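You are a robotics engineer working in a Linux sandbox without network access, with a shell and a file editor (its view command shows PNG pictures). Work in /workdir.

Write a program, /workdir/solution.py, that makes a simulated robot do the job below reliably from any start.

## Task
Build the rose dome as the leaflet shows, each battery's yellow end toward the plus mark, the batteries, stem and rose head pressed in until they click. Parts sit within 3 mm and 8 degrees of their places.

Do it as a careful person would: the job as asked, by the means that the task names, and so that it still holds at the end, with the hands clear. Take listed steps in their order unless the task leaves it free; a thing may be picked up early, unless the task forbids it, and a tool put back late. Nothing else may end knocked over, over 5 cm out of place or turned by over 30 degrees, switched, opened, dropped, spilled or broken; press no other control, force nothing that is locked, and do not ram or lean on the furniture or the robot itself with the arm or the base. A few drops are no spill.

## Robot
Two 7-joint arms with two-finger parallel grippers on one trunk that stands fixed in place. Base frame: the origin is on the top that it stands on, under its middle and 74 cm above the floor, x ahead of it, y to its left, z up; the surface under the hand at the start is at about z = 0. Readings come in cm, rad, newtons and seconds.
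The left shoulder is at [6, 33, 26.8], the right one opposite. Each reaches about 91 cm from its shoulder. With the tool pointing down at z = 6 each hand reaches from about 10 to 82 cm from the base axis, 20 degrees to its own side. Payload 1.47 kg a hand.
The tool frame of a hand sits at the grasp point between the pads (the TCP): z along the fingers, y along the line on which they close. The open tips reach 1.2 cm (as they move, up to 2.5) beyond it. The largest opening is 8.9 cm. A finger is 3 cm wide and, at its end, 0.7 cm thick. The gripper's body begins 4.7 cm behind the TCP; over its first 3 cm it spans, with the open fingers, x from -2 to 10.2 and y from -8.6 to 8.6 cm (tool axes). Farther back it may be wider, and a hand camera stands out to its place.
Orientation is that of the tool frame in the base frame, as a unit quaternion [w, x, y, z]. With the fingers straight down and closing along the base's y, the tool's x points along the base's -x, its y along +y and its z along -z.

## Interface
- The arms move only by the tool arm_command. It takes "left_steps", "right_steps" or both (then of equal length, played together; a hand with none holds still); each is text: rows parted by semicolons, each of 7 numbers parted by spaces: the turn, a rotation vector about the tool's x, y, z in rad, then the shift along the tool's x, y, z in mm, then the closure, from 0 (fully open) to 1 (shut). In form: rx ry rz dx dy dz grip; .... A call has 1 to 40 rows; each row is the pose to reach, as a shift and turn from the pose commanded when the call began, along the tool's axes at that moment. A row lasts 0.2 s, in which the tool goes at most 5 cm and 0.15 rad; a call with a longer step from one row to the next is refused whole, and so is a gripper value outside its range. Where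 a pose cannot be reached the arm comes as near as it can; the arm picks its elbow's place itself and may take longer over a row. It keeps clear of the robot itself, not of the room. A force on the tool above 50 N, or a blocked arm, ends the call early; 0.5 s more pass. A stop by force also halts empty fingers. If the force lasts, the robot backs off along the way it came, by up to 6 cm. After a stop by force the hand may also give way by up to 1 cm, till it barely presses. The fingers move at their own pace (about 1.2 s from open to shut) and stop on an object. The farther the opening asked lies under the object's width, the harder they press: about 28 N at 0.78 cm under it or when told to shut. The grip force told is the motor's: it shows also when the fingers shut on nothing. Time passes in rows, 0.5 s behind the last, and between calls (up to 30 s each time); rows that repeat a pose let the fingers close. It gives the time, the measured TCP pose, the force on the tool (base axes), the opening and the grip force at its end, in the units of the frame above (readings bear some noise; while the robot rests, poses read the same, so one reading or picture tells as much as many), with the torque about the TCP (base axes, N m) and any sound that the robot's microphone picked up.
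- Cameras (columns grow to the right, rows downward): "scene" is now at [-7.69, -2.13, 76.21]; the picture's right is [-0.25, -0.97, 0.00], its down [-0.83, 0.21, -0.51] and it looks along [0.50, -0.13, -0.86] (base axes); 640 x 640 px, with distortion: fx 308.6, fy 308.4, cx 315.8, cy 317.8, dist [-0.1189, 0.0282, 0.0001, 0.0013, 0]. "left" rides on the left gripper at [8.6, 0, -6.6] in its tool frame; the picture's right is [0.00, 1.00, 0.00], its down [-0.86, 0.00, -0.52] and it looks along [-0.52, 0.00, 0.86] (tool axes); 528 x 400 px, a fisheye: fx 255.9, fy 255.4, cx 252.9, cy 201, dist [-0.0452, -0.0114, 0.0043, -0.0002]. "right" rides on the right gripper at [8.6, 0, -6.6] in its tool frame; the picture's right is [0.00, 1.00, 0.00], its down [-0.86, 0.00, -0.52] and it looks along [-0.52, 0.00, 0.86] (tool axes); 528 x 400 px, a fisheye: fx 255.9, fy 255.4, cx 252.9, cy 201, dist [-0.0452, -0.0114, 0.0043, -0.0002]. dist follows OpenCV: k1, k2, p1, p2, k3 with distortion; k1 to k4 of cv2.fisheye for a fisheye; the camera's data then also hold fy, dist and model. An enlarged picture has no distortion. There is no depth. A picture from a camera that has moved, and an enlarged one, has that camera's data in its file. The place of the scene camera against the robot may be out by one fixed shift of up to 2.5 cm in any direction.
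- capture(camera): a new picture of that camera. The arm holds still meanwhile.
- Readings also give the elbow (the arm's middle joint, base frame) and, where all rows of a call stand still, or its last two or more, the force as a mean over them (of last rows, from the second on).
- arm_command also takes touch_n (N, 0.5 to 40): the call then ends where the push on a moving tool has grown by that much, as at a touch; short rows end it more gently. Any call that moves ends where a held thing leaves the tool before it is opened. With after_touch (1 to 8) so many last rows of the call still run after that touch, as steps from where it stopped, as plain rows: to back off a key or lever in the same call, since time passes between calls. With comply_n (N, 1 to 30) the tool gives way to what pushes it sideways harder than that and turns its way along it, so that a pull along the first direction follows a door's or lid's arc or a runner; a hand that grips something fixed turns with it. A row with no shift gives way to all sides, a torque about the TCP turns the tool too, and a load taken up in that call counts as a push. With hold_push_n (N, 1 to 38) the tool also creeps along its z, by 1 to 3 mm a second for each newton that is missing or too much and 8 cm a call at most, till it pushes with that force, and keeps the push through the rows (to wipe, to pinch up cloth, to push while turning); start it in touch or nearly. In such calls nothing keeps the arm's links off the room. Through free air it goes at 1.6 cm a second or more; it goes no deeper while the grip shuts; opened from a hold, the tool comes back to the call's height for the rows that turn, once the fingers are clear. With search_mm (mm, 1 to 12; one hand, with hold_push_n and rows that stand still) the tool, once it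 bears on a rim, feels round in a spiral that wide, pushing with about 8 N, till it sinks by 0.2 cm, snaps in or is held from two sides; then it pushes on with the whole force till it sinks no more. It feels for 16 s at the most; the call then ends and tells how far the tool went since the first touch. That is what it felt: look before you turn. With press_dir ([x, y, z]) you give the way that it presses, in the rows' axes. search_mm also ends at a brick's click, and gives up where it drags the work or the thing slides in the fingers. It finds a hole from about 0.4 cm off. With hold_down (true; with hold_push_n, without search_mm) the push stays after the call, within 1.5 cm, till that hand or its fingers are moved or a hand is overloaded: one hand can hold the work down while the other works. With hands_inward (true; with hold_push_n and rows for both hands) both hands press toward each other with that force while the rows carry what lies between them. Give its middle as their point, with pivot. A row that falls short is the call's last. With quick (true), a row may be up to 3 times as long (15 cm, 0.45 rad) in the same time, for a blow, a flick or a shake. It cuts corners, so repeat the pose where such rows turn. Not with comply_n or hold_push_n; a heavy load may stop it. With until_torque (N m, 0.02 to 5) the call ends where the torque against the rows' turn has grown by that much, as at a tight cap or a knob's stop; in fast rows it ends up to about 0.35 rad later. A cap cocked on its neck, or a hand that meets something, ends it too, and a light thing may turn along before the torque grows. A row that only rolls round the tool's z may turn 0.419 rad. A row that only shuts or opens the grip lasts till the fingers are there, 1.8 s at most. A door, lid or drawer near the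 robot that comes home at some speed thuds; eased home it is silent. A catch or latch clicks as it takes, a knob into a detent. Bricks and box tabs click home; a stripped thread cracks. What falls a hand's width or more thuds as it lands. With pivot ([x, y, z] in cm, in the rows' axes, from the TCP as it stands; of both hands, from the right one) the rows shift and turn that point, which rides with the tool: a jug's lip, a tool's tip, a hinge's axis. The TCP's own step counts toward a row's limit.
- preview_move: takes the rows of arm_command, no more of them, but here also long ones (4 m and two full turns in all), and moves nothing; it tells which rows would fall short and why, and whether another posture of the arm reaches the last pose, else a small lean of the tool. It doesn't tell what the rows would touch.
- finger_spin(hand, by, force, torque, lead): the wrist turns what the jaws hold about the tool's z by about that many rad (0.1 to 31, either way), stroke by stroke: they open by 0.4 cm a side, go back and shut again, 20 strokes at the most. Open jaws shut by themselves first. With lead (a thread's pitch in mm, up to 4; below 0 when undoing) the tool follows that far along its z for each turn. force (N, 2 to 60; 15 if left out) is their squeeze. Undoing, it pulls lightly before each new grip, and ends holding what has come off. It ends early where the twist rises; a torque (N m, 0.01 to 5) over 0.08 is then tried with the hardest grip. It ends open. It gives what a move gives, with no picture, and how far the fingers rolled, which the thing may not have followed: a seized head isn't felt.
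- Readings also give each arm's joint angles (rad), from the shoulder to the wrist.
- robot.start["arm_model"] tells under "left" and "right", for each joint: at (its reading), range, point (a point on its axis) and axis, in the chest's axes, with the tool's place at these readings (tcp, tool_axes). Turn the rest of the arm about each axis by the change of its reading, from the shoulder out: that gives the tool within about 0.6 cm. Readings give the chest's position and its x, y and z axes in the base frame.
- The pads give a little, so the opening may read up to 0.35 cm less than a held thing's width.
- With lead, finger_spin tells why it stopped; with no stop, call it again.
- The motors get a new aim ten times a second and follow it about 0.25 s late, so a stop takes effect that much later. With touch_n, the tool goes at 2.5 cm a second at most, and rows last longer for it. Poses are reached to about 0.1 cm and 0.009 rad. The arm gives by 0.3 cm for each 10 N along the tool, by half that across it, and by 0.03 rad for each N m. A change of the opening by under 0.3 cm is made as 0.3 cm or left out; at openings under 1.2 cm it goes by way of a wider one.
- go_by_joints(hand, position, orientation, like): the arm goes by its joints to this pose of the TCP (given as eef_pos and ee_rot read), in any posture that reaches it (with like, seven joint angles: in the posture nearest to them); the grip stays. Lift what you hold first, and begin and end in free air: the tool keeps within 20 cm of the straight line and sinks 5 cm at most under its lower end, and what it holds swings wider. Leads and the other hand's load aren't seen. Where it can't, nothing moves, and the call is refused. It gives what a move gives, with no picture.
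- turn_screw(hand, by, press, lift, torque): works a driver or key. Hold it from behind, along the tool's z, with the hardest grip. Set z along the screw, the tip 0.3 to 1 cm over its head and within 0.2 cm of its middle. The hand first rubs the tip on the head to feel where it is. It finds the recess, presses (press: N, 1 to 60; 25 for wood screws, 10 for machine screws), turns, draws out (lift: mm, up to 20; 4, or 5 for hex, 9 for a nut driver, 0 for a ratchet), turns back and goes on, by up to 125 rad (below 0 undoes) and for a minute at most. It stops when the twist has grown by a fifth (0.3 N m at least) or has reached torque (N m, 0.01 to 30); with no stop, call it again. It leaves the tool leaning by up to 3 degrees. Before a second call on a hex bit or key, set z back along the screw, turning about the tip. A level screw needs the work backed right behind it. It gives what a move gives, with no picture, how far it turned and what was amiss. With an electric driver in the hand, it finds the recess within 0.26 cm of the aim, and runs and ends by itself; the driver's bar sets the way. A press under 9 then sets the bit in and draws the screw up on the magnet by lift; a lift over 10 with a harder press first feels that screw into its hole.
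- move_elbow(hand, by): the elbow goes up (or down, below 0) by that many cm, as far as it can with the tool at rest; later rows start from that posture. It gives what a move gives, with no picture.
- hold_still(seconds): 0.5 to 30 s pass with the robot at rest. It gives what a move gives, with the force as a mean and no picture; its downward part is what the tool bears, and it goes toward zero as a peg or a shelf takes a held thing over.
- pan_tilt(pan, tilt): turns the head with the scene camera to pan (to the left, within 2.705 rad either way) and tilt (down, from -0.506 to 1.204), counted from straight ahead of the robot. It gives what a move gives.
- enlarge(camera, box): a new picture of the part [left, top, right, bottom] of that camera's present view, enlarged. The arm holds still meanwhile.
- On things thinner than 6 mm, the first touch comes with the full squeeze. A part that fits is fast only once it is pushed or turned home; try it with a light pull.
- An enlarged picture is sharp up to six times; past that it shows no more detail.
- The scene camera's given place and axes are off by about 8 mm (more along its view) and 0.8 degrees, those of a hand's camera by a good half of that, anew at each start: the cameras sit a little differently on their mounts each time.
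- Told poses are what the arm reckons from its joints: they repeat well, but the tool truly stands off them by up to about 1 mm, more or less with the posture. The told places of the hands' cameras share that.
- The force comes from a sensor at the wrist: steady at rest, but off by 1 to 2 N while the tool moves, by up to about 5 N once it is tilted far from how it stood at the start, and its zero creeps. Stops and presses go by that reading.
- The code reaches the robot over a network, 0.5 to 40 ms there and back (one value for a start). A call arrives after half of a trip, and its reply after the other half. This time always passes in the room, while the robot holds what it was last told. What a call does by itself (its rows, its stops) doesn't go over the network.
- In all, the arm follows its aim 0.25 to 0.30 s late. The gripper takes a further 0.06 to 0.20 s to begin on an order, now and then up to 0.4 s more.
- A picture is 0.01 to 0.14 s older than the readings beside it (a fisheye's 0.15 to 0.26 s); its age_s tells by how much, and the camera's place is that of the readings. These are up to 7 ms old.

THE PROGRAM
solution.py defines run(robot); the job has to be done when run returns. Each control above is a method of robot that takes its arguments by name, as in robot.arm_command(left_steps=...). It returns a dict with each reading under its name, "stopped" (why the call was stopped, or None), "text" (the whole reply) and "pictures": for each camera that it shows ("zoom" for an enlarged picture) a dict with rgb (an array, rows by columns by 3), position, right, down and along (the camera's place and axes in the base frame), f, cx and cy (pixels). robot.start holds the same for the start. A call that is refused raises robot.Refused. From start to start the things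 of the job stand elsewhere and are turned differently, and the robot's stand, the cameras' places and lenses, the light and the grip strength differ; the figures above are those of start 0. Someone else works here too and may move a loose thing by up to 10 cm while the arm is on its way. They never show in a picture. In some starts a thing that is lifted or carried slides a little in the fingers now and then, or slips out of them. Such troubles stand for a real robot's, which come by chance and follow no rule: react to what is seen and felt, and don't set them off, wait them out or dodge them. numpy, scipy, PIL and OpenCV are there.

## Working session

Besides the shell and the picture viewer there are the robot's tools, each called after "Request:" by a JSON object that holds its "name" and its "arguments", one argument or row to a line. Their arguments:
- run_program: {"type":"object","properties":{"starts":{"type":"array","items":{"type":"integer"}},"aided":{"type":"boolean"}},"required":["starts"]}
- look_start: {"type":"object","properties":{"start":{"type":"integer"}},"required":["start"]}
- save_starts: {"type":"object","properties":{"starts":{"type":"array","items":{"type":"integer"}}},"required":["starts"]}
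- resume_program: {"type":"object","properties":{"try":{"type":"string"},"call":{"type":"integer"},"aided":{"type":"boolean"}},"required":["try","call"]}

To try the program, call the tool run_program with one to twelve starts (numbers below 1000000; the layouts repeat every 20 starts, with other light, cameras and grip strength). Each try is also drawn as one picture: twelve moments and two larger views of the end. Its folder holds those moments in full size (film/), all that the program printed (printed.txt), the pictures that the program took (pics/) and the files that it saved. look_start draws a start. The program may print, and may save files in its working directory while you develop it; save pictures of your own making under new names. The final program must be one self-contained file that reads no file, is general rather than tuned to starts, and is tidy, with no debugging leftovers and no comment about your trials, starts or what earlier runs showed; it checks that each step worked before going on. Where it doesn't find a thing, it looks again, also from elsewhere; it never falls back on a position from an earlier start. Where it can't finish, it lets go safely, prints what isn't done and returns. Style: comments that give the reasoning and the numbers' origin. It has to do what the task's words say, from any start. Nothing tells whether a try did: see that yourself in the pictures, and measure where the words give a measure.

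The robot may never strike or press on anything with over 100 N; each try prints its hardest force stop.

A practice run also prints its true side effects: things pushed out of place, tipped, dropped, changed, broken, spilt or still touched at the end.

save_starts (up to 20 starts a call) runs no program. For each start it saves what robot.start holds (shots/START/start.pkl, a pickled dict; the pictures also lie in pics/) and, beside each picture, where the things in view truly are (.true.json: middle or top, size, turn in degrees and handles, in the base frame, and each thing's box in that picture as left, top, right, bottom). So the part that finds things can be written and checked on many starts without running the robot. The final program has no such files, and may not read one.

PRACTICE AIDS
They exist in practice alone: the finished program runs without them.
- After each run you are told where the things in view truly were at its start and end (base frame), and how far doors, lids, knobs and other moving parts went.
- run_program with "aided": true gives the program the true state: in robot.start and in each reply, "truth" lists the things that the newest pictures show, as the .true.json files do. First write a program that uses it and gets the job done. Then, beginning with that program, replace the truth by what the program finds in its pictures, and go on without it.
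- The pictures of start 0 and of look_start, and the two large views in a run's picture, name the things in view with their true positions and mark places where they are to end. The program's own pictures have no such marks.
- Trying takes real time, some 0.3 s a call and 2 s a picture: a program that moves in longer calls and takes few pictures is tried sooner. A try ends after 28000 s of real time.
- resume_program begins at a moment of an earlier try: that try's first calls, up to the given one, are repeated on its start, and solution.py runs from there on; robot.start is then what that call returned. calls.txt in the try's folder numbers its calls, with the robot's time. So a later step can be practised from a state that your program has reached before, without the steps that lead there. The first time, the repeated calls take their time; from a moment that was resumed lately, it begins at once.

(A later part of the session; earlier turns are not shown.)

```bash
cd /workdir; cat dev/f_table.py dev/g_cell.py
```

```text
# ---------------------------------------------------------------- what is known of the table

# The top, the wall behind it, and the mast of the scene camera: foot, neck, bar and leaning post.
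ROOM = [lambda points: points[..., 2], lambda points: 76 - points[..., 0],
        cylinder([0, 0], 5, 4.5), cylinder([0, 0], 3.5, 8), block(Pose([-1, 0, 8.7]), np.array([7, 1.8, 1.2])),
        block(Pose([-9.5, 0, 45], rot(-0.26 * Y)), np.array([1.2, 1, 37]))]
FEET = np.array([[6, 33], [6, -33], [0, 0]])   # of the arms and of the mast


def unseen(points):
    """While the tall things are not found, they may be anywhere but right at the arms' feet."""
    at_foot = length(points[..., None, :2] - FEET[:2]).min(-1) < 15
    return np.where(at_foot, 50.0, points[..., 2] - LEAFLET_TOP - 0.5)


class Table:
    """The things and where they were last seen."""

    def __init__(self):
        self.leaflet, self.boards, self.base, self.parts = Leaflet(), make_boards(), Base(), make_parts()
        self.cover, self.ring, self.stem = self.parts[2:5]
        self.rose, self.dome = self.parts[8:10]
        # Plain shapes are looked for last, when the others have claimed their places.
        self.things = [self.leaflet, *self.boards, self.base] + [self.parts[i] for i in (2, 8, 9, 10, 0, 1, 5, 6, 3, 7, 4)]
        self.blind = True     # a tall thing may stand anywhere
        self.base_yaw = 0.0   # kept for when the cover hides the marks that show it

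    def built(self):
        return [self.base] + [part for part in self.parts if part.seat is not None]

    def obstacles(self, ignore=()):
        return ROOM + [unseen] * self.blind + [distance for thing in self.things for distance in
                                               (thing.obstacles() if thing.pose and thing not in ignore else [])]

    def record(self, thing, pose):
        """Note a thing's pose; what is built into the base goes with the base."""
        thing.pose = pose
        if pose:
            thing.last_place = thing.place
        if thing is self.base:
            self.base_yaw = pose.yaw if pose else self.base_yaw
            for part in self.built()[1:]:
                part.pose = pose and pose * part.seat
        board = self.boards[0]
        if thing is self.stem and pose and board.pose and board.pose.inverse()(pose.p)[0] > 0:
            board.pose = board.pose * upright([0, 0, 0], np.pi)   # the stem tells its ends apart

    def on_base(self, thing):
        return bool(self.base.pose and length((thing.place - self.base.place)[:2]) < 4)

    def floor(self, p):
        """The height of what a thing at p stands on."""
        return max([0.0] + [board.half[2] for board in self.boards
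                            if board.pose and (np.abs(board.pose.inverse()(p))[:2] < board.half[:2]).all()])

    def possible(self, thing, p, view):
        """Not so, if another thing is there, or the leaflet is in the way: it shows the parts too."""
        if not -5 < p[0] < 75.5 or length(p[:2] - FEET).min() < 7:
            return False
        if sum(length((p - miss)[:2]) < 1.5 for miss in thing.misses) > 1:
            return False
        if thing is self.leaflet:
            return p[0] > 35 and abs(p[1]) < 35
        if self.leaflet.pose:
            way = p + np.linspace(0.02, 1, 40)[:, None] * (view.camera.p - p)
            if self.leaflet.obstacles()[0](way).min() < -0.3:
                return False
        return not any(other is not thing and other.pose and other.seat is None and other.core and thing.core
                       and length((other.place - p)[:2]) < other.core + thing.core - 0.5
                       for other in self.things)

    def looks(self, thing):
        """The thing as it shows from above at this stage of the build."""
        if thing is self.base and self.cover.seat:
            return self.base.domed if self.dome.seat else self.base.covered
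        return thing

    def spot(self, thing, views, near=None, radius=34.0, strict=1.0):
        """Scan the views for a thing, near a place or under each camera; records it if it is seen."""
        shown = self.looks(thing)
        plan = turned(Pose(thing.raised * UP), shown.plan)
        hits = [(score, pose, view) for view in views
                for pose, score in scan(view, plan, shown.yaws(), view.camera.p if near is None else near, radius, shown.pitch)
                if score > 0.6 * shown.sure and self.possible(thing, pose.p, view)]

        def merit(hit):
            """A second view that agrees settles close calls."""
            same = [score for score, pose, view in hits if view is not hit[2] and length(pose.p - hit[1].p) < 2.5]
            return hit[0] + 0.15 * max(same, default=0)
        sure = [hit for hit in hits if hit[0] >= strict * shown.sure]
        if not sure:
            return False
        _, pose, view = max(sure, key=merit)
        # On a board, it is nearer to the camera along the same line of sight.
        higher = max(0, self.floor(pose.p) - thing.raised) if thing.core else 0
        sight = view.camera.p - pose.p - plan[:, 2].mean() * UP
        pose = pose.shifted(higher * sight / sight[2] + thing.raised * UP)
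        self.record(thing, thing.from_scan(pose, view) if shown is thing else upright(pose.p, self.base_yaw))
        return True

    def refresh(self, view, things):
        """Bring up to date those things that the view should show; gives what is no longer to be seen."""
        missing = []
        for thing in things:
            if thing.pose and (thing is self.base or not self.on_base(thing)):
                place = thing.place
                if view.shows(upright(at_height(place, thing.raised), thing.pose.yaw)(self.looks(thing).plan[:, :3])).mean() > 0.85:
                    # Someone may have moved it by up to 10 cm; if not, a fainter trace in its place will do.
                    if not any(self.spot(thing, [view], place, *how) for how in ((2.5,), (13,), (1.5, 0.65))):
                        missing.append(thing)
                    elif length((thing.place - place)[:2]) > 1.5: log("MOVED", thing.name, place, thing.place)   #D
        return missing

# ---------------------------------------------------------------- looking round

# From 55 cm up, seven pictures cover the top within the arms' reach: (hand, x, y).
SURVEY = [(0, 52, 36), (0, 26, 44), (0, 22, 8), (1, 46, -2), (1, 44, -36), (1, 24, -48), (1, 16, -14)]
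# Views of the base that tell a camera's shift from its turn: (bearing, lean, distance, to the side).
CALIBRATION = [(-2, 0, 24, 0), (-1, -0.37, 22, 9), (0, 0, 30, -11), (0, 0.24, 20, 0), (1, -0.28, 26, -9), (2, 0, 22, 9)]
# Pairs of moves of the tool that give two views some 8 cm apart, with their costs; rolling needs the least room.
SIGHTS = [(Pose(a * Y), Pose(b * Y), cost)
          for a, b, cost in ((-4.5, 4.5, 0), (4.5, -4.5, 0), (7, 0, 1.5), (-7, 0, 1.5), (-2.5, 2.5, 3))]
SIGHTS.append((Pose(R=rot(-0.4 * UP)), Pose(R=rot(0.4 * UP)), 4))


class Cell(Table):
    """The two arms at the table, and how they look at it."""

    def __init__(self, robot):
        super().__init__()
        self.robot, self.last, self.clicks = robot, robot.start, 0
        self.calibrated = False
        self.hands = [Hand(self, "left"), Hand(self, "right")]

    def note(self, reply):
        """Take in the robot's reply; it may tell of a click, or that a part has slipped out."""
        self.last = reply
        self.clicks += "snap" in str(reply.get("heard"))
        if reply.get("heard"): log("HEARD", reply["heard"])   #D
        for hand in self.hands:
            if hand.part and ("left the tool" in str(reply["stopped"]) or not hand.grips(hand.part)):
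                log("SLIP", hand.part.name, hand.pose(hand.held.p), hand.gap, hand.reading("finger_force"), reply["stopped"])   #D
                part, hand.part, hand.aim = hand.part, None, hand.pose
                part.last_place = hand.pose((hand.held * Pose(part.middle)).p)
                raise Lost(part, "has slipped out of the fingers")

    def park(self, hand):
        """Out to its own side and high up, where it is in nobody's way."""
        place = np.array([-4, 74 * np.sign(hand.chain.shoulder[1]), 38])
        if length(hand.pose.p - place) > 5 and hand.go([[Pose(place, pointing_down(side))] for side in ROUND]) is None:
            raise Trouble(f"the {hand.name} arm finds no way to the side")

    def overhead(self, hand, point, height=42.0):
        """Bring the camera over point, and the hand higher than any loose thing. False if it can't."""
        self.park(hand.other)
        R = pointing_down(0, -0.3)   # so the point lies clear of the fingers in the picture
        point = at_height(point, 0)
        tool = hand.vantage(Pose(point + height * UP - R @ hand.camera.p, R), point + beads(6, 2, 0, 12)[:, :3])
        side = heading(bearing(R[:, 0]))
        spins = [upright(point, turn) * Pose(-point) for turn in ROUND]
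        for lower in (0, 4, 9, 15):
            for shifts in ([0], [7, -7], [14, -14]):
                ways = [[spin * tool.shifted(by * side - lower * UP)] for by in shifts for spin in spins]
                if hand.go(ways, need=1.5) is not None:
                    return True
        return False

    def survey_view(self, which, x, y):
        hand, point = self.hands[which], np.array([x, y, 0.0])
        views = [hand.shot(point, 31)] if self.overhead(hand, point, 55) else []
        if views and hand.mount.p.any(): show("find", views, [])   #D
        return views

    def survey(self):
        """Find all things, and find out how the hands' cameras truly sit."""
        for hand in self.hands:
            hand.follow([Pose(at_height(hand.aim.p, max(hand.aim.p[2], 38)), hand.aim.R)], step=4)
        views = [(self.hands[spot[0]], view) for spot in SURVEY for view in self.survey_view(*spot)]
        for thing in self.things:
            self.spot(thing, [view for _, view in views])
        for thing in (self.leaflet, self.dome, self.base):
            if thing.pose is None:
                self.find(thing)
        self.blind = False
        for hand in self.hands[::-1]:
            self.calibrate(hand)
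        self.calibrated = True
        for hand, view in views:
            view.camera = view.told * hand.mount
        for thing in self.things:
            if thing.pose and thing is not self.base:
                near = thing.place
                self.spot(thing, [view for _, view in views if view.shows(near)], near, 4, 0.8)
        log_things(self)   #D

    def find(self, thing):
        """Look for a thing where it last was, then from all the survey's places and from beside them."""
        log("FIND", thing.name)   #D
        self.record(thing, None)
        self.blind |= thing in (self.dome, self.base)
        near = thing.last_place[:2]
        spots = [(int(near[1] < 0), *near)] + sorted(SURVEY, key=lambda spot: length(spot[1:] - near))
        if not any(self.spot(thing, self.survey_view(which, x + dx, y + dy))
                   for dx, dy in ((0, 0), (7, -7), (-6, 7)) for which, x, y in spots):
            raise Trouble(f"the {thing.name} is nowhere to be seen")
        self.blind = not all(tall.pose for tall in (self.leaflet, self.dome, self.base))

    def glance(self, hand, thing):
        """Look down on a thing and its neighbours before the hand goes among them."""
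        place = thing.place
        if not self.overhead(hand, place):
            raise Trouble(f"the {hand.name} hand finds no way over the {thing.name}")
        view = hand.shot(at_height(place, 0), 22)
        # Small things are easily mixed up as long as the cameras are not calibrated.
        missing = self.refresh(view, self.things[1:] if self.calibrated else [self.base, self.dome])
        show(f"glance_{thing.name}", view, [(t.pose, t.outline) for t in self.things if t.pose])   #D
        log("glance", thing.name, hand.name, thing.place, "missing", [t.name for t in missing])   #D
        if self.dome in missing or thing in missing:
            raise Lost(self.dome if self.dome in missing else thing)

    def own_fingers(self, hand):
        """A view of the fingertips, their edges in it, and the tool's pose that goes with the told camera."""
        hand.set_gap(1.5)
        hand.follow([self.backdrop(hand, hand.aim(2 * UP), 2.0)])
        view, outline = hand.shot(hand.pose(2 * UP), 3.0), tips_outline(hand.gap)
        view.tool = None   # so that the fingers don't count as hiding themselves
        tool = view.told * hand.camera.inverse()
        guesses = [tool.shifted(by * view.camera.axis) for by in np.linspace(-1.8, 1.8, 13)]
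        seen, _ = fit([view], outline, search(view, outline, guesses, 1.8, view.camera.axis)[0], [0.5] * 3 + [0.02] * 3)
        *edges, weights = find_edges(view, seen, outline, 0.06)
        show("tips", view, [(seen, outline)])   #D
        return view, (*edges, weights * (weights.mean() > 0.85)), tool

    def calibrate(self, hand):
        """The camera's true mount, from six views of the base; done again if the base was moved meanwhile."""
        for _ in range(3):
            try:
                self.glance(hand, self.base)
            except Lost as lost:
                self.find(lost.thing)
            middle = self.base.pose(3 * UP)
            outward = bearing(middle - hand.chain.shoulder)
            views, poses = [], []
            self.park(hand.other)
            for side, lean, away, aside in CALIBRATION:
                changes = [(turn, back) for turn in (0, 0.3, -0.3, 0.6, -0.6) for back in (0, 6)]
                ways = []
                for turn, back in changes:
                    R = pointing_down(outward + side + turn, lean)
                    ways.append([Pose(middle + R @ (aside * Y - hand.camera((away + back) * UP)), R)])
                # Things are known to about 2 cm so far.
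                if hand.go(ways, [3 * abs(turn) + 0.3 * back for turn, back in changes], need=3.0) is not None:
                    view = hand.shot(middle, 6.5)
                    pose, score = locate([view], base_outline, [self.base.pose], 2.5, [1, 1, 1, 0.05, 0.05, 0.1])
                    if score > 0.5:
                        views.append(view)
                        poses.append(pose)
            self.overhead(hand, middle)
            if len(views) >= 4:
                found = [find_edges(view, pose, base_outline, 0.06) for view, pose in zip(views, poses)]
                hand.camera.p = np.mean([view.tool.inverse()(view.told.p) for view in views], 0)
                tips, edges, tool = self.own_fingers(hand)
                mount, base = calibrate(views + [tips], found + [edges], poses[0], tool)
                m0, _ = calibrate(views + [tips], found + [(*edges[:3], 0 * edges[3])], poses[0], tool)   #D
                log("tips", hand.name, edges[3].mean().round(2), "free", [round(float(beside(tips, tool, edges, tips.told * m0)[i].mean()), 3) for i in (np.r_[0:8, 16:24], np.r_[8:16], np.r_[24:32])], m0.p)   #D
                misses = [length(view.pixels(pose(DECK * UP)) - view.pixels(base(DECK * UP), view.told * mount))
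                          / view.scale(base.p) for view, pose in zip(views, poses)]
                log("mount", hand.name, mount.p, rotvec(mount.R), base.p, np.degrees(base.yaw).round(1), np.array(misses))   #D
                if max(misses) < 0.25:
                    hand.mount = mount
                    return self.record(self.base, base)
        raise Trouble(f"the {hand.name} camera does not get a steady view of the base")

    def sight(self, hand, near, points, then=(), touched=None):
        """Two pictures of points, from either side of the pose near; None if there is no room.

        They are taken in a posture from which the hand can go on through the poses then, so
        that the arm's own errors are the same in looking and in working.
        """
        self.park(hand.other)
        # Leaning more than this, the camera would look level, into the clutter of the room.
        near = near * Pose(R=rot(max(0, np.arcsin(-near.R[2, 0]) - 0.45) * Y))
        for back in (0, 3, 8, 15):
            start = near.shifted(back * unit(UP - near.axis))
            pairs = [(start * a, start * b) for a, b, _ in SIGHTS]
            pairs = [(hand.vantage(a, points), hand.vantage(b, points)) for a, b in pairs] + pairs
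            ways = [[a, a.toward(b, 0.5), b, *(b.toward(pose, 0.5) for pose in then[:1]), *then] for a, b in pairs]
            chosen = hand.go(ways, [cost + plain for plain in (0, 3) for _, _, cost in SIGHTS], touched=touched)
            if chosen is not None:
                views = [hand.shot(points, 1.3)]
                hand.glide(ways[chosen][2])
                return views + [hand.shot(points, 1.3)]
        return None

    def backdrop(self, hand, point, radius):
        """A pose near by in which the camera sees this part of the hand's load against the bare table."""
        tool = hand.aim
        shifts = np.arange(0, 15.1, 2.5)[:, None] * heading(ROUND)[:, None]
        places = (tool.p + shifts).reshape(-1, 3)
        q, ok = hand.chain.solve(places, np.tile(tool.R, (len(places), 1, 1)), np.tile(hand.q, (len(places), 1)))
        ok &= (hand.room(q, hand.gap) > 1.5) & (np.abs(q - hand.q).max(1) < 0.8)
        eye = tool(hand.camera.p)
        farther = np.linspace(1.2, eye[2] / max(eye[2] - point[2], 2), 12)[:, None]
        cone = np.hstack([eye + farther * (point - eye), farther * radius])
        bare = room_left(cone + np.pad(places - tool.p, ((0, 0), (0, 1)))[:, None], self.obstacles()[2:])
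        merit = np.minimum(bare, 0).reshape(len(ROUND), -1) - 0.1 * length(shifts)
        # A place counts only if those on the way to it are free as well.
        merit[:, 1:][~np.minimum.accumulate(ok.reshape(merit.shape)[:, 1:], 1)] = -np.inf
        return Pose(places[merit.argmax()], tool.R)
```

Request:
{"name": "run_program", "arguments": {
  "starts": [130,131,132,133,134,135,136,137,138,139],
  "aided": true
}}

```text
start 130: the program ran to its end; ended at 804 s after 612 calls; force stops 0; side effects: none; picture: runs/047_start130/film.png
truly, at the start (base frame, cm): marble dome base middle [37.1, 13.6, 3.2], turned -106.0 degrees; moss cover middle [16.8, -0.2, 2.0], turned -3.0 degrees; light ring middle [35.1, -9.7, 0.6], turned -62.0 degrees; large leaf pair middle [57.6, 51.3, 0.9], turned -13.0 degrees; small leaf trio middle [33.0, 31.5, 0.9], turned -119.0 degrees; sepal star middle [18.1, 40.2, 0.6], turned -160.0 degrees; clear dome middle [48.1, -19.8, 10.4], turned -3.0 degrees; satin bow middle [15.0, -15.0, 1.4], turned 32.0 degrees; battery middle [22.6, 11.3, 0.7], turned -82.0 degrees; battery middle [50.9, 21.8, 0.7], turned -110.0 degrees; rose stem middle [47.8, 54.0, 5.1], turned -90.0 degrees; silk rose head middle [57.6, 45.3, 2.0], turned 78.0 degrees; leaflet middle [66.6, 10.2, 13.3], turned -87.0 degrees; battery rest middle [28.3, 29.5, 0.6], turned -90.0 degrees; peg board middle [43.8, 45.5, 1.4], turned -90.0 degrees
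truly, at the end (base frame, cm): marble dome base middle [37.1, 13.5, 3.2], turned -106.0 degrees; moss cover middle [37.1, 13.5, 4.4], turned 27.0 degrees; light ring middle [37.1, 13.5, 5.8], turned -16.0 degrees; large leaf pair middle [37.2, 13.6, 7.8], turned -107.0 degrees; small leaf trio middle [36.7, 14.0, 9.5], turned 131.0 degrees; sepal star middle [37.1, 13.6, 11.0], turned 109.0 degrees; clear dome middle [37.1, 13.6, 12.0], turned 49.0 degrees; satin bow middle [37.2, 13.5, 21.0], turned 72.0 degrees; battery middle [34.3, 14.3, 3.5], turned -107.0 degrees; battery middle [39.9, 12.7, 3.5], turned -106.0 degrees; rose stem middle [37.1, 13.5, 8.7], turned -148.0 degrees; silk rose head middle [37.2, 13.6, 14.7], turned 16.0 degrees
battery: the fingers closed to 0.0 cm, and not on it
The rose dome is built.

start 131: the program ran to its end; ended at 899 s after 674 calls; force stops 0; side effects: none; picture: runs/047_start131/film.png
truly, at the start (base frame, cm): marble dome base middle [36.3, -1.8, 3.2], turned -92.0 degrees; moss cover middle [17.6, -21.7, 2.0], turned 163.0 degrees; light ring middle [11.2, 6.8, 0.6], turned -155.0 degrees; large leaf pair middle [46.0, 42.0, 1.9], turned -80.0 degrees; small leaf trio middle [35.5, 23.5, 0.9], turned 0.0 degrees; sepal star middle [21.6, 23.7, 0.6], turned -110.0 degrees; clear dome middle [47.1, -26.4, 10.4], turned 115.0 degrees; satin bow middle [30.9, -43.3, 1.4], turned -133.0 degrees; battery middle [30.4, -14.4, 0.7], turned 160.0 degrees; battery middle [43.6, 11.6, 0.7], turned 29.0 degrees; rose stem middle [53.1, 42.0, 5.1], turned -86.0 degrees; silk rose head middle [60.4, 29.8, 2.3], turned 23.0 degrees; peg board middle [49.7, 33.3, 1.4], turned -86.0 degrees; battery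 rest middle [28.3, 14.5, 0.6], turned -90.0 degrees; leaflet middle [67.8, -7.0, 13.3], turned -92.0 degrees
truly, at the end (base frame, cm): marble dome base middle [36.3, -1.9, 3.2], turned -92.0 degrees; moss cover middle [36.3, -1.9, 4.4], turned 67.0 degrees; light ring middle [36.4, -1.8, 5.8], turned 135.0 degrees; large leaf pair middle [36.2, -1.9, 7.8], turned 88.0 degrees; small leaf trio middle [36.8, -1.5, 9.5], turned 27.0 degrees; sepal star middle [36.2, -1.9, 11.0], turned -164.0 degrees; clear dome middle [36.3, -1.9, 12.0], turned 135.0 degrees; satin bow middle [36.3, -1.9, 21.0], turned -94.0 degrees; battery middle [33.4, -1.8, 3.4], turned -91.0 degrees; battery middle [39.2, -2.0, 3.5], turned -92.0 degrees; rose stem middle [36.3, -1.9, 8.7], turned -136.0 degrees; silk rose head middle [36.4, -1.7, 14.7], turned 13.0 degrees
The rose dome is built.

start 132: the program ran to its end; ended at 793 s after 604 calls; force stops 0; side effects: none; picture: runs/047_start132/film.png
truly, at the start (base frame, cm): marble dome base middle [23.3, -11.5, 3.2], turned -33.0 degrees; moss cover middle [28.0, -29.6, 2.0], turned 85.0 degrees; light ring middle [52.2, 5.1, 0.6], turned 32.0 degrees; large leaf pair middle [43.2, 26.8, 1.9], turned -110.0 degrees; small leaf trio middle [39.5, 9.9, 0.9], turned -174.0 degrees; sepal star middle [40.8, -6.4, 0.6], turned -170.0 degrees; clear dome middle [43.8, -21.6, 10.4], turned 104.0 degrees; satin bow middle [18.9, -43.7, 1.4], turned 53.0 degrees; battery middle [17.5, 4.8, 0.7], turned 174.0 degrees; battery middle [36.1, 4.0, 0.7], turned -179.0 degrees; rose stem middle [50.1, 38.5, 5.1], turned -79.0 degrees; silk rose head middle [28.9, 28.4, 2.0], turned 141.0 degrees; leaflet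 middle [67.5, -9.4, 13.3], turned -92.0 degrees; battery rest middle [28.3, 9.5, 0.6], turned -90.0 degrees; peg board middle [47.8, 29.4, 1.4], turned -79.0 degrees
truly, at the end (base frame, cm): marble dome base middle [23.3, -11.5, 3.2], turned -33.0 degrees; moss cover middle [23.3, -11.6, 4.4], turned 78.0 degrees; light ring middle [23.3, -11.6, 5.8], turned 12.0 degrees; large leaf pair middle [23.3, -11.6, 7.8], turned 147.0 degrees; small leaf trio middle [22.8, -11.8, 9.5], turned -153.0 degrees; sepal star middle [23.1, -11.5, 11.0], turned -177.0 degrees; clear dome middle [23.2, -11.4, 12.0], turned 116.0 degrees; satin bow middle [23.1, -11.4, 21.0], turned 146.0 degrees; battery middle [24.9, -9.1, 3.5], turned -34.0 degrees; battery middle [21.7, -14.0, 3.5], turned -33.0 degrees; rose stem middle [23.3, -11.5, 8.7], turned 161.0 degrees; silk rose head middle [23.2, -11.5, 14.7], turned 111.0 degrees
battery: the fingers closed to 0.0 cm, and not on it
The rose dome is built.

start 133: the program ran to its end; ended at 806 s after 610 calls; force stops 0; side effects: none; picture: runs/047_start133/film.png
truly, at the start (base frame, cm): marble dome base middle [36.9, -10.9, 3.2], turned 173.0 degrees; moss cover middle [11.8, -13.3, 2.0], turned 29.0 degrees; light ring middle [55.3, 23.8, 0.6], turned 51.0 degrees; large leaf pair middle [24.6, 38.0, 0.9], turned 131.0 degrees; small leaf trio middle [30.1, 26.6, 1.9], turned -60.0 degrees; sepal star middle [63.7, 31.2, 0.6], turned 20.0 degrees; clear dome middle [56.5, -32.5, 10.4], turned 104.0 degrees; satin bow middle [37.5, -38.4, 1.4], turned 18.0 degrees; battery middle [23.2, -9.9, 0.7], turned -36.0 degrees; battery middle [26.3, 6.6, 0.7], turned -41.0 degrees; rose stem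 middle [43.6, 41.2, 5.1], turned -101.0 degrees; silk rose head middle [50.3, 13.3, 2.0], turned 109.0 degrees; battery rest middle [28.3, 14.5, 0.6], turned -90.0 degrees; peg board middle [38.0, 33.7, 1.4], turned -101.0 degrees; leaflet middle [66.6, -2.3, 13.3], turned -92.0 degrees
truly, at the end (base frame, cm): marble dome base middle [36.8, -10.8, 3.2], turned 172.0 degrees; moss cover middle [36.8, -10.8, 4.4], turned 89.0 degrees; light ring middle [36.8, -10.8, 5.8], turned -7.0 degrees; large leaf pair middle [36.7, -10.9, 7.8], turned 172.0 degrees; small leaf trio middle [37.1, -11.4, 9.5], turned -68.0 degrees; sepal star middle [37.0, -11.0, 11.0], turned -44.0 degrees; clear dome middle [36.8, -10.8, 12.0], turned 122.0 degrees; satin bow middle [36.8, -10.8, 21.0], turned -9.0 degrees; battery middle [37.2, -7.9, 3.6], turned 173.0 degrees; battery middle [36.4, -13.7, 3.5], turned 172.0 degrees; rose stem middle [36.8, -10.8, 8.7], turned 179.0 degrees; silk rose head middle [36.7, -10.7, 14.7], turned 91.0 degrees
The rose dome is built.

start 134: the program ran to its end; ended at 251 s after 171 calls; force stops 0; side effects: none; picture: runs/047_start134/film.png
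truly, at the start (base frame, cm): marble dome base middle [15.1, 9.7, 3.2], turned 17.0 degrees; moss cover middle [34.8, -6.0, 2.0], turned -174.0 degrees; light ring middle [28.6, 8.4, 0.6], turned 102.0 degrees; large leaf pair middle [36.3, 19.0, 0.9], turned -160.0 degrees; small leaf trio middle [20.0, 47.8, 0.9], turned 122.0 degrees; sepal star middle [15.7, 37.0, 0.6], turned -115.0 degrees; clear dome middle [44.6, -28.9, 10.4], turned -122.0 degrees; satin bow middle [21.0, -28.6, 1.4], turned -7.0 degrees; battery middle [18.8, -12.4, 0.7], turned 117.0 degrees; battery middle [38.6, 6.8, 0.7], turned -173.0 degrees; rose stem middle [43.6, 51.2, 5.1], turned -94.0 degrees; silk rose head middle [29.0, 34.5, 2.7], turned -147.0 degrees; leaflet middle [60.3, 6.1, 13.3], turned -89.0 degrees; battery rest middle [22.6, 27.9, 0.6], turned -94.0 degrees; peg board middle [39.1, 42.9, 1.4], turned -94.0 degrees; floral foam block middle [68.0, -40.8, 5.5], turned -99.0 degrees
truly, at the end (base frame, cm): marble dome base middle [15.1, 9.7, 3.2], turned 17.0 degrees; moss cover middle [34.8, -6.0, 2.0], turned -174.0 degrees; light ring middle [28.6, 8.4, 0.6], turned 102.0 degrees; large leaf pair middle [36.3, 19.0, 0.9], turned -160.0 degrees; small leaf trio middle [20.0, 47.8, 0.9], turned 122.0 degrees; sepal star middle [15.7, 37.0, 0.6], turned -115.0 degrees; clear dome middle [44.6, -28.9, 10.4], turned -122.0 degrees; satin bow middle [21.0, -28.6, 1.4], turned -7.0 degrees; battery middle [18.8, -12.4, 0.7], turned 117.0 degrees; battery middle [15.9, 7.0, 4.1], turned 14.0 degrees; rose stem middle [43.6, 51.2, 5.1], turned -94.0 degrees; silk rose head middle [29.0, 34.5, 2.7], turned -147.0 degrees
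battery: it sits loose, 0.7 cm and 3 degrees off its place
battery: the fingers met something on their way down
battery: the fingers met something on their way down
battery: the fingers met something on their way down
battery: the fingers met something on their way down
Stopped: the battery would not go in.
Not built in: battery, battery, moss cover, light ring, stem, leaf pair, leaf trio, sepal star, rose head, dome, bow.

start 135: the program ran to its end; ended at 781 s after 584 calls; force stops 0; side effects: none; picture: runs/047_start135/film.png
truly, at the start (base frame, cm): marble dome base middle [34.6, 5.3, 3.2], turned -87.0 degrees; moss cover middle [36.8, -14.2, 2.0], turned -167.0 degrees; light ring middle [49.4, -16.1, 0.6], turned -63.0 degrees; large leaf pair middle [17.3, 29.5, 0.9], turned -88.0 degrees; small leaf trio middle [60.4, 37.5, 0.9], turned 47.0 degrees; sepal star middle [50.3, 14.4, 0.6], turned -37.0 degrees; clear dome middle [55.0, -29.5, 10.4], turned -52.0 degrees; satin bow middle [20.5, -10.5, 1.4], turned -132.0 degrees; battery middle [41.5, 16.7, 0.7], turned -29.0 degrees; battery middle [47.8, 2.0, 0.7], turned -103.0 degrees; rose stem middle [48.2, 44.5, 5.1], turned -90.0 degrees; silk rose head middle [54.8, 47.4, 2.0], turned -133.0 degrees; battery rest middle [28.3, 19.5, 0.6], turned -90.0 degrees; peg board middle [44.2, 36.0, 1.4], turned -90.0 degrees; leaflet middle [66.2, 6.7, 13.3], turned -86.0 degrees
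truly, at the end (base frame, cm): marble dome base middle [34.5, 5.2, 3.2], turned -88.0 degrees; moss cover middle [34.6, 5.2, 4.4], turned -164.0 degrees; light ring middle [34.5, 5.2, 5.8], turned -177.0 degrees; large leaf pair middle [34.6, 5.2, 7.8], turned -87.0 degrees; small leaf trio middle [35.0, 5.5, 9.5], turned 32.0 degrees; sepal star middle [34.5, 5.0, 11.0], turned -89.0 degrees; clear dome middle [34.6, 5.2, 12.0], turned -5.0 degrees; satin bow middle [34.6, 5.1, 21.0], turned -89.0 degrees; battery middle [37.4, 5.3, 3.6], turned -87.0 degrees; battery middle [31.6, 5.1, 3.4], turned -87.0 degrees; rose stem middle [34.5, 5.2, 8.7], turned -155.0 degrees; silk rose head middle [34.6, 5.3, 14.7], turned 12.0 degrees
The rose dome is built.

start 136: the program ran to its end; ended at 781 s after 598 calls; force stops 0; side effects: none; picture: runs/047_start136/film.png
truly, at the start (base frame, cm): marble dome base middle [27.9, -2.3, 3.2], turned 149.0 degrees; moss cover middle [4.9, -16.2, 2.0], turned 17.0 degrees; light ring middle [39.0, -18.3, 0.6], turned 58.0 degrees; large leaf pair middle [55.6, 27.0, 0.9], turned -147.0 degrees; small leaf trio middle [40.4, 20.3, 1.9], turned 153.0 degrees; sepal star middle [44.1, -6.5, 0.6], turned 32.0 degrees; clear dome middle [42.7, -35.9, 10.4], turned -149.0 degrees; satin bow middle [26.6, -36.6, 1.4], turned 23.0 degrees; battery middle [44.9, 9.4, 0.7], turned 155.0 degrees; battery middle [13.6, 11.0, 0.7], turned -57.0 degrees; rose stem middle [41.9, 40.0, 5.1], turned -88.0 degrees; silk rose head middle [34.5, 27.5, 3.3], turned -93.0 degrees; leaflet middle [60.7, -2.0, 13.3], turned -90.0 degrees; battery rest middle [23.3, 14.5, 0.6], turned -90.0 degrees; peg board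 middle [38.1, 31.4, 1.4], turned -88.0 degrees
truly, at the end (base frame, cm): marble dome base middle [27.7, -2.3, 3.2], turned 148.0 degrees; moss cover middle [27.7, -2.4, 4.4], turned -58.0 degrees; light ring middle [27.7, -2.4, 5.8], turned 58.0 degrees; large leaf pair middle [27.8, -2.4, 7.8], turned 153.0 degrees; small leaf trio middle [27.3, -2.0, 9.5], turned 146.0 degrees; sepal star middle [27.9, -2.3, 11.0], turned 2.0 degrees; clear dome middle [27.9, -2.3, 12.0], turned -117.0 degrees; satin bow middle [27.9, -2.3, 21.0], turned 147.0 degrees; battery middle [26.2, -4.8, 3.5], turned 149.0 degrees; battery middle [29.2, 0.1, 3.5], turned 148.0 degrees; rose stem middle [27.7, -2.3, 8.7], turned 177.0 degrees; silk rose head middle [27.7, -2.2, 14.7], turned 74.0 degrees
The rose dome is built.

start 137: the program ran to its end; ended at 828 s after 630 calls; force stops 0; side effects: none; picture: runs/047_start137/film.png
truly, at the start (base frame, cm): marble dome base middle [35.3, -11.9, 3.2], turned -99.0 degrees; moss cover middle [24.7, -32.1, 2.0], turned -89.0 degrees; light ring middle [15.8, -10.7, 0.6], turned 175.0 degrees; large leaf pair middle [60.9, 26.4, 0.9], turned -89.0 degrees; small leaf trio middle [25.4, 30.6, 0.9], turned 151.0 degrees; sepal star middle [69.5, 22.2, 0.6], turned -156.0 degrees; clear dome middle [40.6, -29.5, 10.4], turned -89.0 degrees; satin bow middle [39.6, -56.1, 1.4], turned 63.0 degrees; battery middle [49.5, 2.2, 0.7], turned -22.0 degrees; battery middle [42.8, 6.5, 0.7], turned -64.0 degrees; rose stem middle [47.4, 33.9, 5.1], turned -89.0 degrees; silk rose head middle [19.9, 17.0, 2.0], turned -27.0 degrees; peg board middle [43.5, 25.4, 1.4], turned -89.0 degrees; battery rest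 middle [25.3, 11.6, 0.6], turned -78.0 degrees; leaflet middle [68.0, -9.7, 13.3], turned -91.0 degrees
truly, at the end (base frame, cm): marble dome base middle [35.3, -11.9, 3.2], turned -98.0 degrees; moss cover middle [35.3, -11.9, 4.4], turned -75.0 degrees; light ring middle [35.3, -12.0, 5.8], turned 172.0 degrees; large leaf pair middle [35.3, -11.9, 7.8], turned -98.0 degrees; small leaf trio middle [34.9, -11.5, 9.5], turned 141.0 degrees; sepal star middle [35.3, -11.8, 11.0], turned 117.0 degrees; clear dome middle [35.4, -12.0, 12.0], turned -75.0 degrees; satin bow middle [35.5, -11.9, 21.0], turned 81.0 degrees; battery middle [38.1, -12.3, 3.5], turned -99.0 degrees; battery middle [32.4, -11.5, 3.5], turned -99.0 degrees; rose stem middle [35.3, -11.9, 8.7], turned -92.0 degrees; silk rose head middle [35.2, -11.8, 14.7], turned 93.0 degrees
light ring: the fingers closed to 0.0 cm, and not on it
rose head: the fingers met something on their way down
The rose dome is built.

start 138: the program ran to its end; ended at 841 s after 636 calls; force stops 0; side effects: none; picture: runs/047_start138/film.png
truly, at the start (base frame, cm): marble dome base middle [22.3, 5.8, 3.2], turned 5.0 degrees; moss cover middle [45.8, -14.8, 2.0], turned -89.0 degrees; light ring middle [14.9, 20.9, 0.6], turned -10.0 degrees; large leaf pair middle [39.6, 26.9, 1.9], turned 136.0 degrees; small leaf trio middle [27.1, 45.1, 0.9], turned -82.0 degrees; sepal star middle [58.6, 29.5, 0.6], turned -102.0 degrees; clear dome middle [51.4, -34.2, 10.4], turned 91.0 degrees; satin bow middle [30.2, -24.1, 1.4], turned 123.0 degrees; battery middle [41.6, -0.1, 0.7], turned 161.0 degrees; battery middle [41.3, 16.1, 0.7], turned 74.0 degrees; rose stem middle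 [47.8, 44.0, 5.1], turned -90.0 degrees; silk rose head middle [32.5, 29.5, 2.7], turned 2.0 degrees; battery rest middle [28.7, 24.6, 0.6], turned -106.0 degrees; peg board middle [43.8, 35.5, 1.4], turned -90.0 degrees; leaflet middle [64.1, -1.1, 13.3], turned -90.0 degrees
truly, at the end (base frame, cm): marble dome base middle [22.3, 5.9, 3.2], turned 5.0 degrees; moss cover middle [22.4, 5.9, 4.4], turned -85.0 degrees; light ring middle [22.3, 5.9, 5.8], turned 50.0 degrees; large leaf pair middle [22.4, 5.8, 7.8], turned -172.0 degrees; small leaf trio middle [22.1, 5.4, 9.5], turned -119.0 degrees; sepal star middle [22.3, 5.7, 11.0], turned -139.0 degrees; clear dome middle [22.4, 5.9, 12.0], turned -172.0 degrees; satin bow middle [22.4, 5.9, 21.0], turned -177.0 degrees; battery middle [22.1, 8.8, 3.5], turned 5.0 degrees; battery middle [22.6, 3.0, 3.6], turned 5.0 degrees; rose stem middle [22.3, 5.9, 8.7], turned -63.0 degrees; silk rose head middle [22.3, 6.0, 14.7], turned 63.0 degrees
sepal star: the fingers closed to 0.0 cm, and not on it
The rose dome is built.

start 139: the program ran to its end; ended at 851 s after 670 calls; force stops 0; side effects: none; picture: runs/047_start139/film.png
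truly, at the start (base frame, cm): marble dome base middle [35.8, 13.0, 3.2], turned -90.0 degrees; moss cover middle [39.9, -2.8, 2.0], turned -174.0 degrees; light ring middle [20.3, 4.1, 0.6], turned -60.0 degrees; large leaf pair middle [50.2, 34.0, 1.9], turned -114.0 degrees; small leaf trio middle [18.2, 36.9, 0.9], turned -121.0 degrees; sepal star middle [24.2, 16.4, 0.6], turned -17.0 degrees; clear dome middle [38.3, -19.1, 10.4], turned 25.0 degrees; satin bow middle [9.7, -12.6, 1.4], turned 24.0 degrees; battery middle [48.3, 18.4, 0.7], turned -100.0 degrees; battery middle [42.5, 26.1, 0.7], turned 47.0 degrees; rose stem middle [47.9, 52.5, 5.1], turned -87.0 degrees; silk rose head middle [26.2, 48.2, 2.0], turned 140.0 degrees; peg board middle [44.4, 43.8, 1.4], turned -87.0 degrees; battery rest middle [28.3, 29.5, 0.6], turned -90.0 degrees; leaflet middle [66.1, 15.6, 13.3], turned -93.0 degrees
truly, at the end (base frame, cm): marble dome base middle [35.7, 13.0, 3.2], turned -90.0 degrees; moss cover middle [35.7, 12.9, 4.4], turned -151.0 degrees; light ring middle [35.7, 13.0, 5.8], turned 0.0 degrees; large leaf pair middle [35.8, 12.9, 7.8], turned -91.0 degrees; small leaf trio middle [35.2, 13.3, 9.5], turned 150.0 degrees; sepal star middle [35.8, 13.0, 11.0], turned -19.0 degrees; clear dome middle [35.7, 13.0, 12.0], turned 25.0 degrees; satin bow middle [35.7, 12.9, 21.0], turned 89.0 degrees; battery middle [38.6, 13.0, 3.5], turned -89.0 degrees; battery middle [32.8, 13.0, 3.5], turned -90.0 degrees; rose stem middle [35.7, 13.0, 8.7], turned -154.0 degrees; silk rose head middle [35.7, 13.1, 14.7], turned 32.0 degrees
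light ring: it sits loose, 0.1 cm and 7 degrees off its place
leaf pair: it sits loose, 0.0 cm and 6 degrees off its place
The rose dome is built.
```

```bash
cd /workdir; ls runs/047_start134; grep -v "^  press" runs/047_start134/printed.txt | cut -c1-220 | tail -60; ls runs/047_start134/*.txt
```

```text
calls.txt
cp0.pkl
film
film.png
log.txt
m001_glance_base.pkl
m002_tips.pkl
m003_glance_base.pkl
m004_tips.pkl
m005_glance_battery.pkl
m006_take_battery.pkl
m007_base.pkl
m008_held_battery.pkl
m009_base.pkl
m010_inspect_battery.pkl
m011_take_battery.pkl
m012_take_battery.pkl
m013_take_battery.pkl
m014_take_battery.pkl
pics
printed.txt
s001_glance_base.jpg
s002_tips.jpg
s003_glance_base.jpg
s004_tips.jpg
s005_glance_battery.jpg
s006_take_battery.jpg
s007_base.jpg
s008_held_battery.jpg
s009_base.jpg
s010_inspect_battery.jpg
s011_take_battery.jpg
s012_take_battery.jpg
s013_take_battery.jpg
s014_take_battery.jpg
solution.py
v001_glance_base0.pkl
v001_glance_base0.png
v002_tips0.pkl
v002_tips0.png
v003_glance_base0.pkl
v003_glance_base0.png
v004_tips0.pkl
v004_tips0.png
v005_glance_battery0.pkl
v005_glance_battery0.png
v006_take_battery0.pkl
v006_take_battery0.png
v006_take_battery1.pkl
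v006_take_battery1.png
v007_base0.pkl
v007_base0.png
v007_base1.pkl
v007_base1.png
v008_held_battery0.pkl
v008_held_battery0.png
v009_base0.pkl
v009_base0.png
v009_base1.pkl
v009_base1.png
v010_inspect_battery0.pkl
v010_inspect_battery0.png
v010_inspect_battery1.pkl
v010_inspect_battery1.png
v011_take_battery0.pkl
v011_take_battery0.png
v011_take_battery1.pkl
v011_take_battery1.png
v012_take_battery0.pkl
v012_take_battery0.png
v012_take_battery1.pkl
v012_take_battery1.png
v013_take_battery0.pkl
v013_take_battery0.png
v013_take_battery1.pkl
v013_take_battery1.png
v014_take_battery0.pkl
v014_take_battery0.png
v014_take_battery1.pkl
v014_take_battery1.png
battery: it sits loose, 0.7 cm and 3 degrees off its place
battery: the fingers met something on their way down
battery: the fingers met something on their way down
battery: the fingers met something on their way down
battery: the fingers met something on their way down
Stopped: the battery would not go in.
Not built in: battery, battery, moss cover, light ring, stem, leaf pair, leaf trio, sepal star, rose head, dome, bow.
runs/047_start134/calls.txt
runs/047_start134/log.txt
runs/047_start134/printed.txt
```

```bash
cd /workdir; python3 dev/sum.py runs/047* | grep -E "^##|<|!" | cut -c1-200; cat dev/y_dev.py
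```

```text
## 047_start130
battery: g.72 c0.0 <TROUBLE battery the fingers closed to 0.0 cm, and not on it>
battery: <MOVED battery [50.85 21.71 -0.09] [49.6 28.46 0. ]> g.68 c1.44 b.81z-.03 h[-.1 -.03 -.].87 v.52 p7.1 *snap p9.3 b.76z.03 i[-.03 .05 -.]t0.5 .45 L
bow: g.66 c2.26 b.53z-.03 h[-.05 -.04 .].67 v2.74 v.04 i[.02 -.04 .02]t1.6 .45 b.98z-. i[.02 .06 .]t0.0 .77 <END 803.8>
## 047_start131
 <FIND dome> tips right 1.0 free [-0.002, -0.041, 0.029] [-0.09  0.06  1.03] tips left 1.0 free [-0.046, -0.021, 0.015] [-0.43  0.01 -1.24]
bow: g.72 c2.2 b.52z-.03 h[-.06 .04 .01].47 v2.62 v.02 i[.02 -.07 -.06]t2.4 .64 b.76z. i[-.02 .03 .]t0.0 .80 <END 898.9>
## 047_start132
battery: g.77 c0.0 <TROUBLE battery the fingers closed to 0.0 cm, and not on it>
battery: <MOVED battery [36.09 3.96 -0.08] [30.34 1.71 0. ]> g.72 c1.44 b.70z. h[.05 -.06 .01].90 v.49 p5.6 *snap p3.9 b.74z-. i[-.04 .06 -.14]t0.5 .57 L
bow: g.70 c2.16 b.56z-. h[-.12 -.01 .].82 v.08 i[-.03 -.04 -.01]t1.6 .50 b.93z-. i[-.09 .05 .]t0.0 .95 <END 792.5>
## 047_start133
bow: g.74 c2.11 b.44z-.01 h[.01 .14 .01].59 v2.75 v.03 i[-.01 -.02 -.05]t1.6 .62 b.93z-. i[.08 -.14 .]t0.0 .76 v-.03 b.91z-. i[.05 -.01 -.]t0.0 .77 <END 806.1>
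## 047_start134
battery: g.77 c1.44 b.77z.02 h[.07 -.01 .].90 <SLIP battery [15.94 7.16 4.65] 0.0 18.5 stopped in row 10 (left hand): the held thing left the tool; the comma> b.73z-. i[-.03 .02 .74]t2.5 .50 <TROUBLE 
battery: g.55 <TROUBLE battery the fingers met something on their way down>
battery: g.72 <TROUBLE battery the fingers met something on their way down>
battery: g.55 <TROUBLE battery the fingers met something on their way down>
battery: g.62 <TROUBLE battery the fingers met something on their way down> <GAVE UP the battery would not go in> <END 251.1>
## 047_start135
bow: g.68 c2.16 b.58z-. h[-.03 .04 .01].48 v2.77 v.06 i[.02 -.06 -.03]t1.8 .58 b.85z. i[. -.02 .]t0.0 .82 <END 781.0>
## 047_start136
bow: g.71 c2.21 b.64z-.01 h[-.12 .08 -.].73 v.04 i[.06 -.05 -.04]t1.5 .55 b.96z-. i[.11 -. .]t0.0 .80 <END 780.9>
## 047_start137
ring: g.99 c0.0 <TROUBLE light ring the fingers closed to 0.0 cm, and not on it>
ring: <MOVED light ring [ 15.84 -10.69 -0.03] [23.04 -4.29 0. ]> g.00 c4.25 b.65z-.03 h[. -.1 -.01].69 v-.06 b.57z-.04 i[.05 -.04 .01]t0.0 .00 L
head: g.90 !SHORT <TROUBLE rose head the fingers met something on their way down>
bow: g.74 c2.16 b.55z-.03 h[-.07 .05 -.].46 v2.64 v-.02 i[.05 .02 .03]t0.7 .67 b.98z. i[.11 -.04 -.]t0.0 .85 <END 827.6>
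## 047_start138
star: g.57 c0.0 <TROUBLE sepal star the fingers closed to 0.0 cm, and not on it>
star: <MOVED sepal star [58.63 29.76 -0.13] [65.43 34.36 0. ]> g.62 c3.45 b.63z-. h[.08 -.03 .01].52 v-.07 b.66z-. i[.05 -.06 -.18]t0.8 .61 L
bow: g.85 c2.2 b.44z. h[.02 -.08 .].62 v2.72 v2.57 S[.11 -.19 -.08] v-.09 i[.06 -.18 -.08]t2.1 .57 b.98z-. i[.1 -.14 .]t0.0 .76 v-.02 b.88z-. i[.06 .02 -.]t0.0 .75 <END 841.3>
## 047_start139
ring: g.00 c4.56 b.69z-.02 h[-.07 .08 -.].66 v1.03 v-.24 b.56z-.02 i[.09 -.06 .02]t7.5 .98 <TROUBLE light ring it sits loose, 0.1 cm and 7 degrees off its place>
pair: g.60 c1.35 b.72z-.02 h[-.03 .03 .].47 v4.31 v-.07 b.65z-.01 i[-. -.01 -.02]t5.9 .74 <TROUBLE leaf pair it sits loose, 0.0 cm and 6 degrees off its place>
bow: g.71 c2.25 b.62z-.03 h[-.1 .01 -.01].58 v2.64 v-.06 i[.01 -.07 -.01]t1.0 .61 b.93z-. i[.06 -.01 -.]t0.0 .67 <END 850.9>
# dev helpers
import pickle, time, sys
from PIL import Image
np.set_printoptions(precision=2,suppress=True,linewidth=220,legacy='1.25')
_log=[None,0,time.process_time()]
def log(*a):
    if _log[0] is None: _log[0]=open('log.txt','a')
    print(*a,file=_log[0],flush=True)
def keep(name,view):
    d={k:((v.p,v.R) if isinstance(v,Pose) else v) for k,v in view.__dict__.items() if k not in('shades','rgb')}
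    Image.fromarray(view.rgb).save(name+'.png'); pickle.dump(d,open(name+'.pkl','wb'))
def load(name):
    v=View.__new__(View); d=pickle.load(open(name,'rb'))
    v.__dict__={k:(Pose(*x) if k in('told','camera','tool') and x is not None else x) for k,x in d.items()}; v.__dict__.setdefault('gap',8.88); v.__dict__.setdefault('load',())
    if 'rgb' not in d: v.rgb=np.array(Image.open(name[:-4]+'.png').convert('RGB'))
    return v
def draw(view,pose,outline,name=None,im=None,col=(255,0,255)):
    im=view.rgb.copy() if im is None else im
    for u in in_picture(view,pose,outline)[1]: cv2.circle(im,(int(round(u[0]*16)),int(round(u[1]*16))),20,col,-1,cv2.LINE_AA,4)
    if name: Image.fromarray(im).save(name+'.png')
    return im
def show(name,views,marks):
    _log[1]+=1; name='%03d_%s'%(_log[1],name.split()[-1] if ' ' not in name else name.split('_')[0]+'_'+name.split()[-1])
    views=views if isinstance(views,list) else [views]; ims=[]
    for k,v in enumerate(views):
        keep(f'v{name}{k}',v); im=v.rgb.copy()
        for j,(p,o) in enumerate(marks): draw(v,p,o,im=im,col=((255,0,255),(0,255,255))[j%2])
        ims.append(cv2.resize(im,(528,528)))
    Image.fromarray(np.hstack(ims)).save(f's{name}.jpg',quality=85); pickle.dump([(p.p,p.R) for p,_ in marks],open(f'm{name}.pkl','wb')); log('  [%s cpu %.0f]'%(name,time.process_time()-_log[2]))
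def log_things(c):
    log('things',[(t.name.split()[-1],t.pose and t.place.round(1).tolist()) for t in c.things])
def _pp(p): return p and (p.p,p.R)
def checkpoint(j,part):
    k=j.parts.index(part)
    pickle.dump(dict(clock=j.last['clock'],yaw=j.base_yaw,things=[(_pp(t.pose),_pp(t.seat),t.last_place) for t in j.things],
        hands=[(_pp(h.mount),_pp(h.camera),_pp(h.aim),h.closure) for h in j.hands]),open(f'cp{k}.pkl','wb'))
def resumed(j):
    import glob,os
    if j.last['clock']<1: return False
    d=pickle.load(open('/workdir/resume.pkl','rb')); P=lambda x:x and Pose(*x)
    for t,(a,b,c) in zip(j.things,d['things']): t.pose,t.seat,t.last_place=P(a),P(b),c
    for h,(a,b,c,e) in zip(j.hands,d['hands']): h.mount,h.camera,h.aim,h.closure=P(a),P(b),P(c),e
    j.base_yaw=d['yaw']; j.blind=False; j.calibrated=True; return True

import os
def start_no():
    try: return int(os.getcwd().split('start')[-1].split('/')[0])
    except Exception: return -1
def true_of(j,part,near,hand):
    T=[t for t in j.robot.capture(camera='scene').get('truth',[])+j.robot.capture(camera=hand.name).get('truth',[]) if t['name'].split()[-1]==part.name.split()[-1]]
    return min(T,key=lambda t:length((np.array(t['centre'])-near)[:2]),default=None)
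def shake_off(j,hand,rnd,side=4.5,tilt=.6):
    part=hand.part; hand.glide(hand.aim*Pose([0,rnd.uniform(-side,side),0]))
    c=hand.aim(hand.held.p); w=unit(rnd.normal(size=3)*[1,1,0])*rnd.uniform(.3,1)*tilt*(not part.heavy)
    ends=[hand.aim.turned(rot(a*UP)@w,c).shifted(.7*UP) for a in ROUND]
    cost=hand.postures([[hand.aim,hand.aim.toward(e,.5),e] for e in ends],hand.gap)[0]
    if np.isfinite(cost.min()): hand.go([[ends[rnd.choice(np.flatnonzero(np.isfinite(cost)))]]])
    hand.part=None; part.last_place=c
    hand.closure=float(np.clip(1-(hand.gap+1.5)/FULL_GAP,0,1)); v=rnd.normal(size=3)*[.35,.35,0]
    hand.send([hand.aim.shifted(v*k) for k in range(1,5)]); log('DROPPED',part.name,c,w); return c
def experiment(j):
    n=start_no(); log('start',n,os.getcwd())
    if not 1000<=n<2000: return False
    rnd=np.random.default_rng(n); j.survey(); P=j.parts
    for k in (3,5,6,7,10,4,8,2)[:8 if n%2 else 6]:
      part=P[k]
      try:
        log('=====',part.name,j.last['clock'])
        hand=j.take(part,j.ways_aside)
        if hand is None: continue
        hand.go([[w[0].shifted(rnd.uniform(4,12)*UP)*hand.held.inverse()] for w in j.ways_aside(part)])
        c=shake_off(j,hand,rnd,1,1.3); j.overhead(hand,c); t=true_of(j,part,c,hand); log('TRUE',part.name,t)
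        if not t: continue
        vs=[hand.shot(at_height(c,0),31)]; c=np.array(t['centre']); j.overhead(hand,c); vs+=[hand.shot(at_height(c,0),22)]; hand.set_gap(7)
        for sd in (0,2.0,4.0):
            for d in (0,.5,-.5):
                v=j.sight(hand,Pose(at_height(c,9),pointing_down(sd+d)),c+beads(4,0,0,8)[:,:3])
                if v: vs+=v; break
        show('drop_'+part.name,vs,[]); pickle.dump((t,[_pp(x.pose) for x in j.things]),open(f't{_log[1]:03d}.pkl','wb')); j.overhead(hand,c)
        part.pose=Pose(c,rot(np.radians(t['yaw'])*UP)@rot(np.radians(t['tilt'])*Y)).shifted(0*UP); part.pose=Pose(c-part.pose.R@(part.top/2*UP),part.pose.R); part.seat=None; j.things.remove(part); ROOM.append(cylinder(c,4,3))
      except Exception as e: log('TROUBLE',repr(e)); j.let_go()
    return True
```

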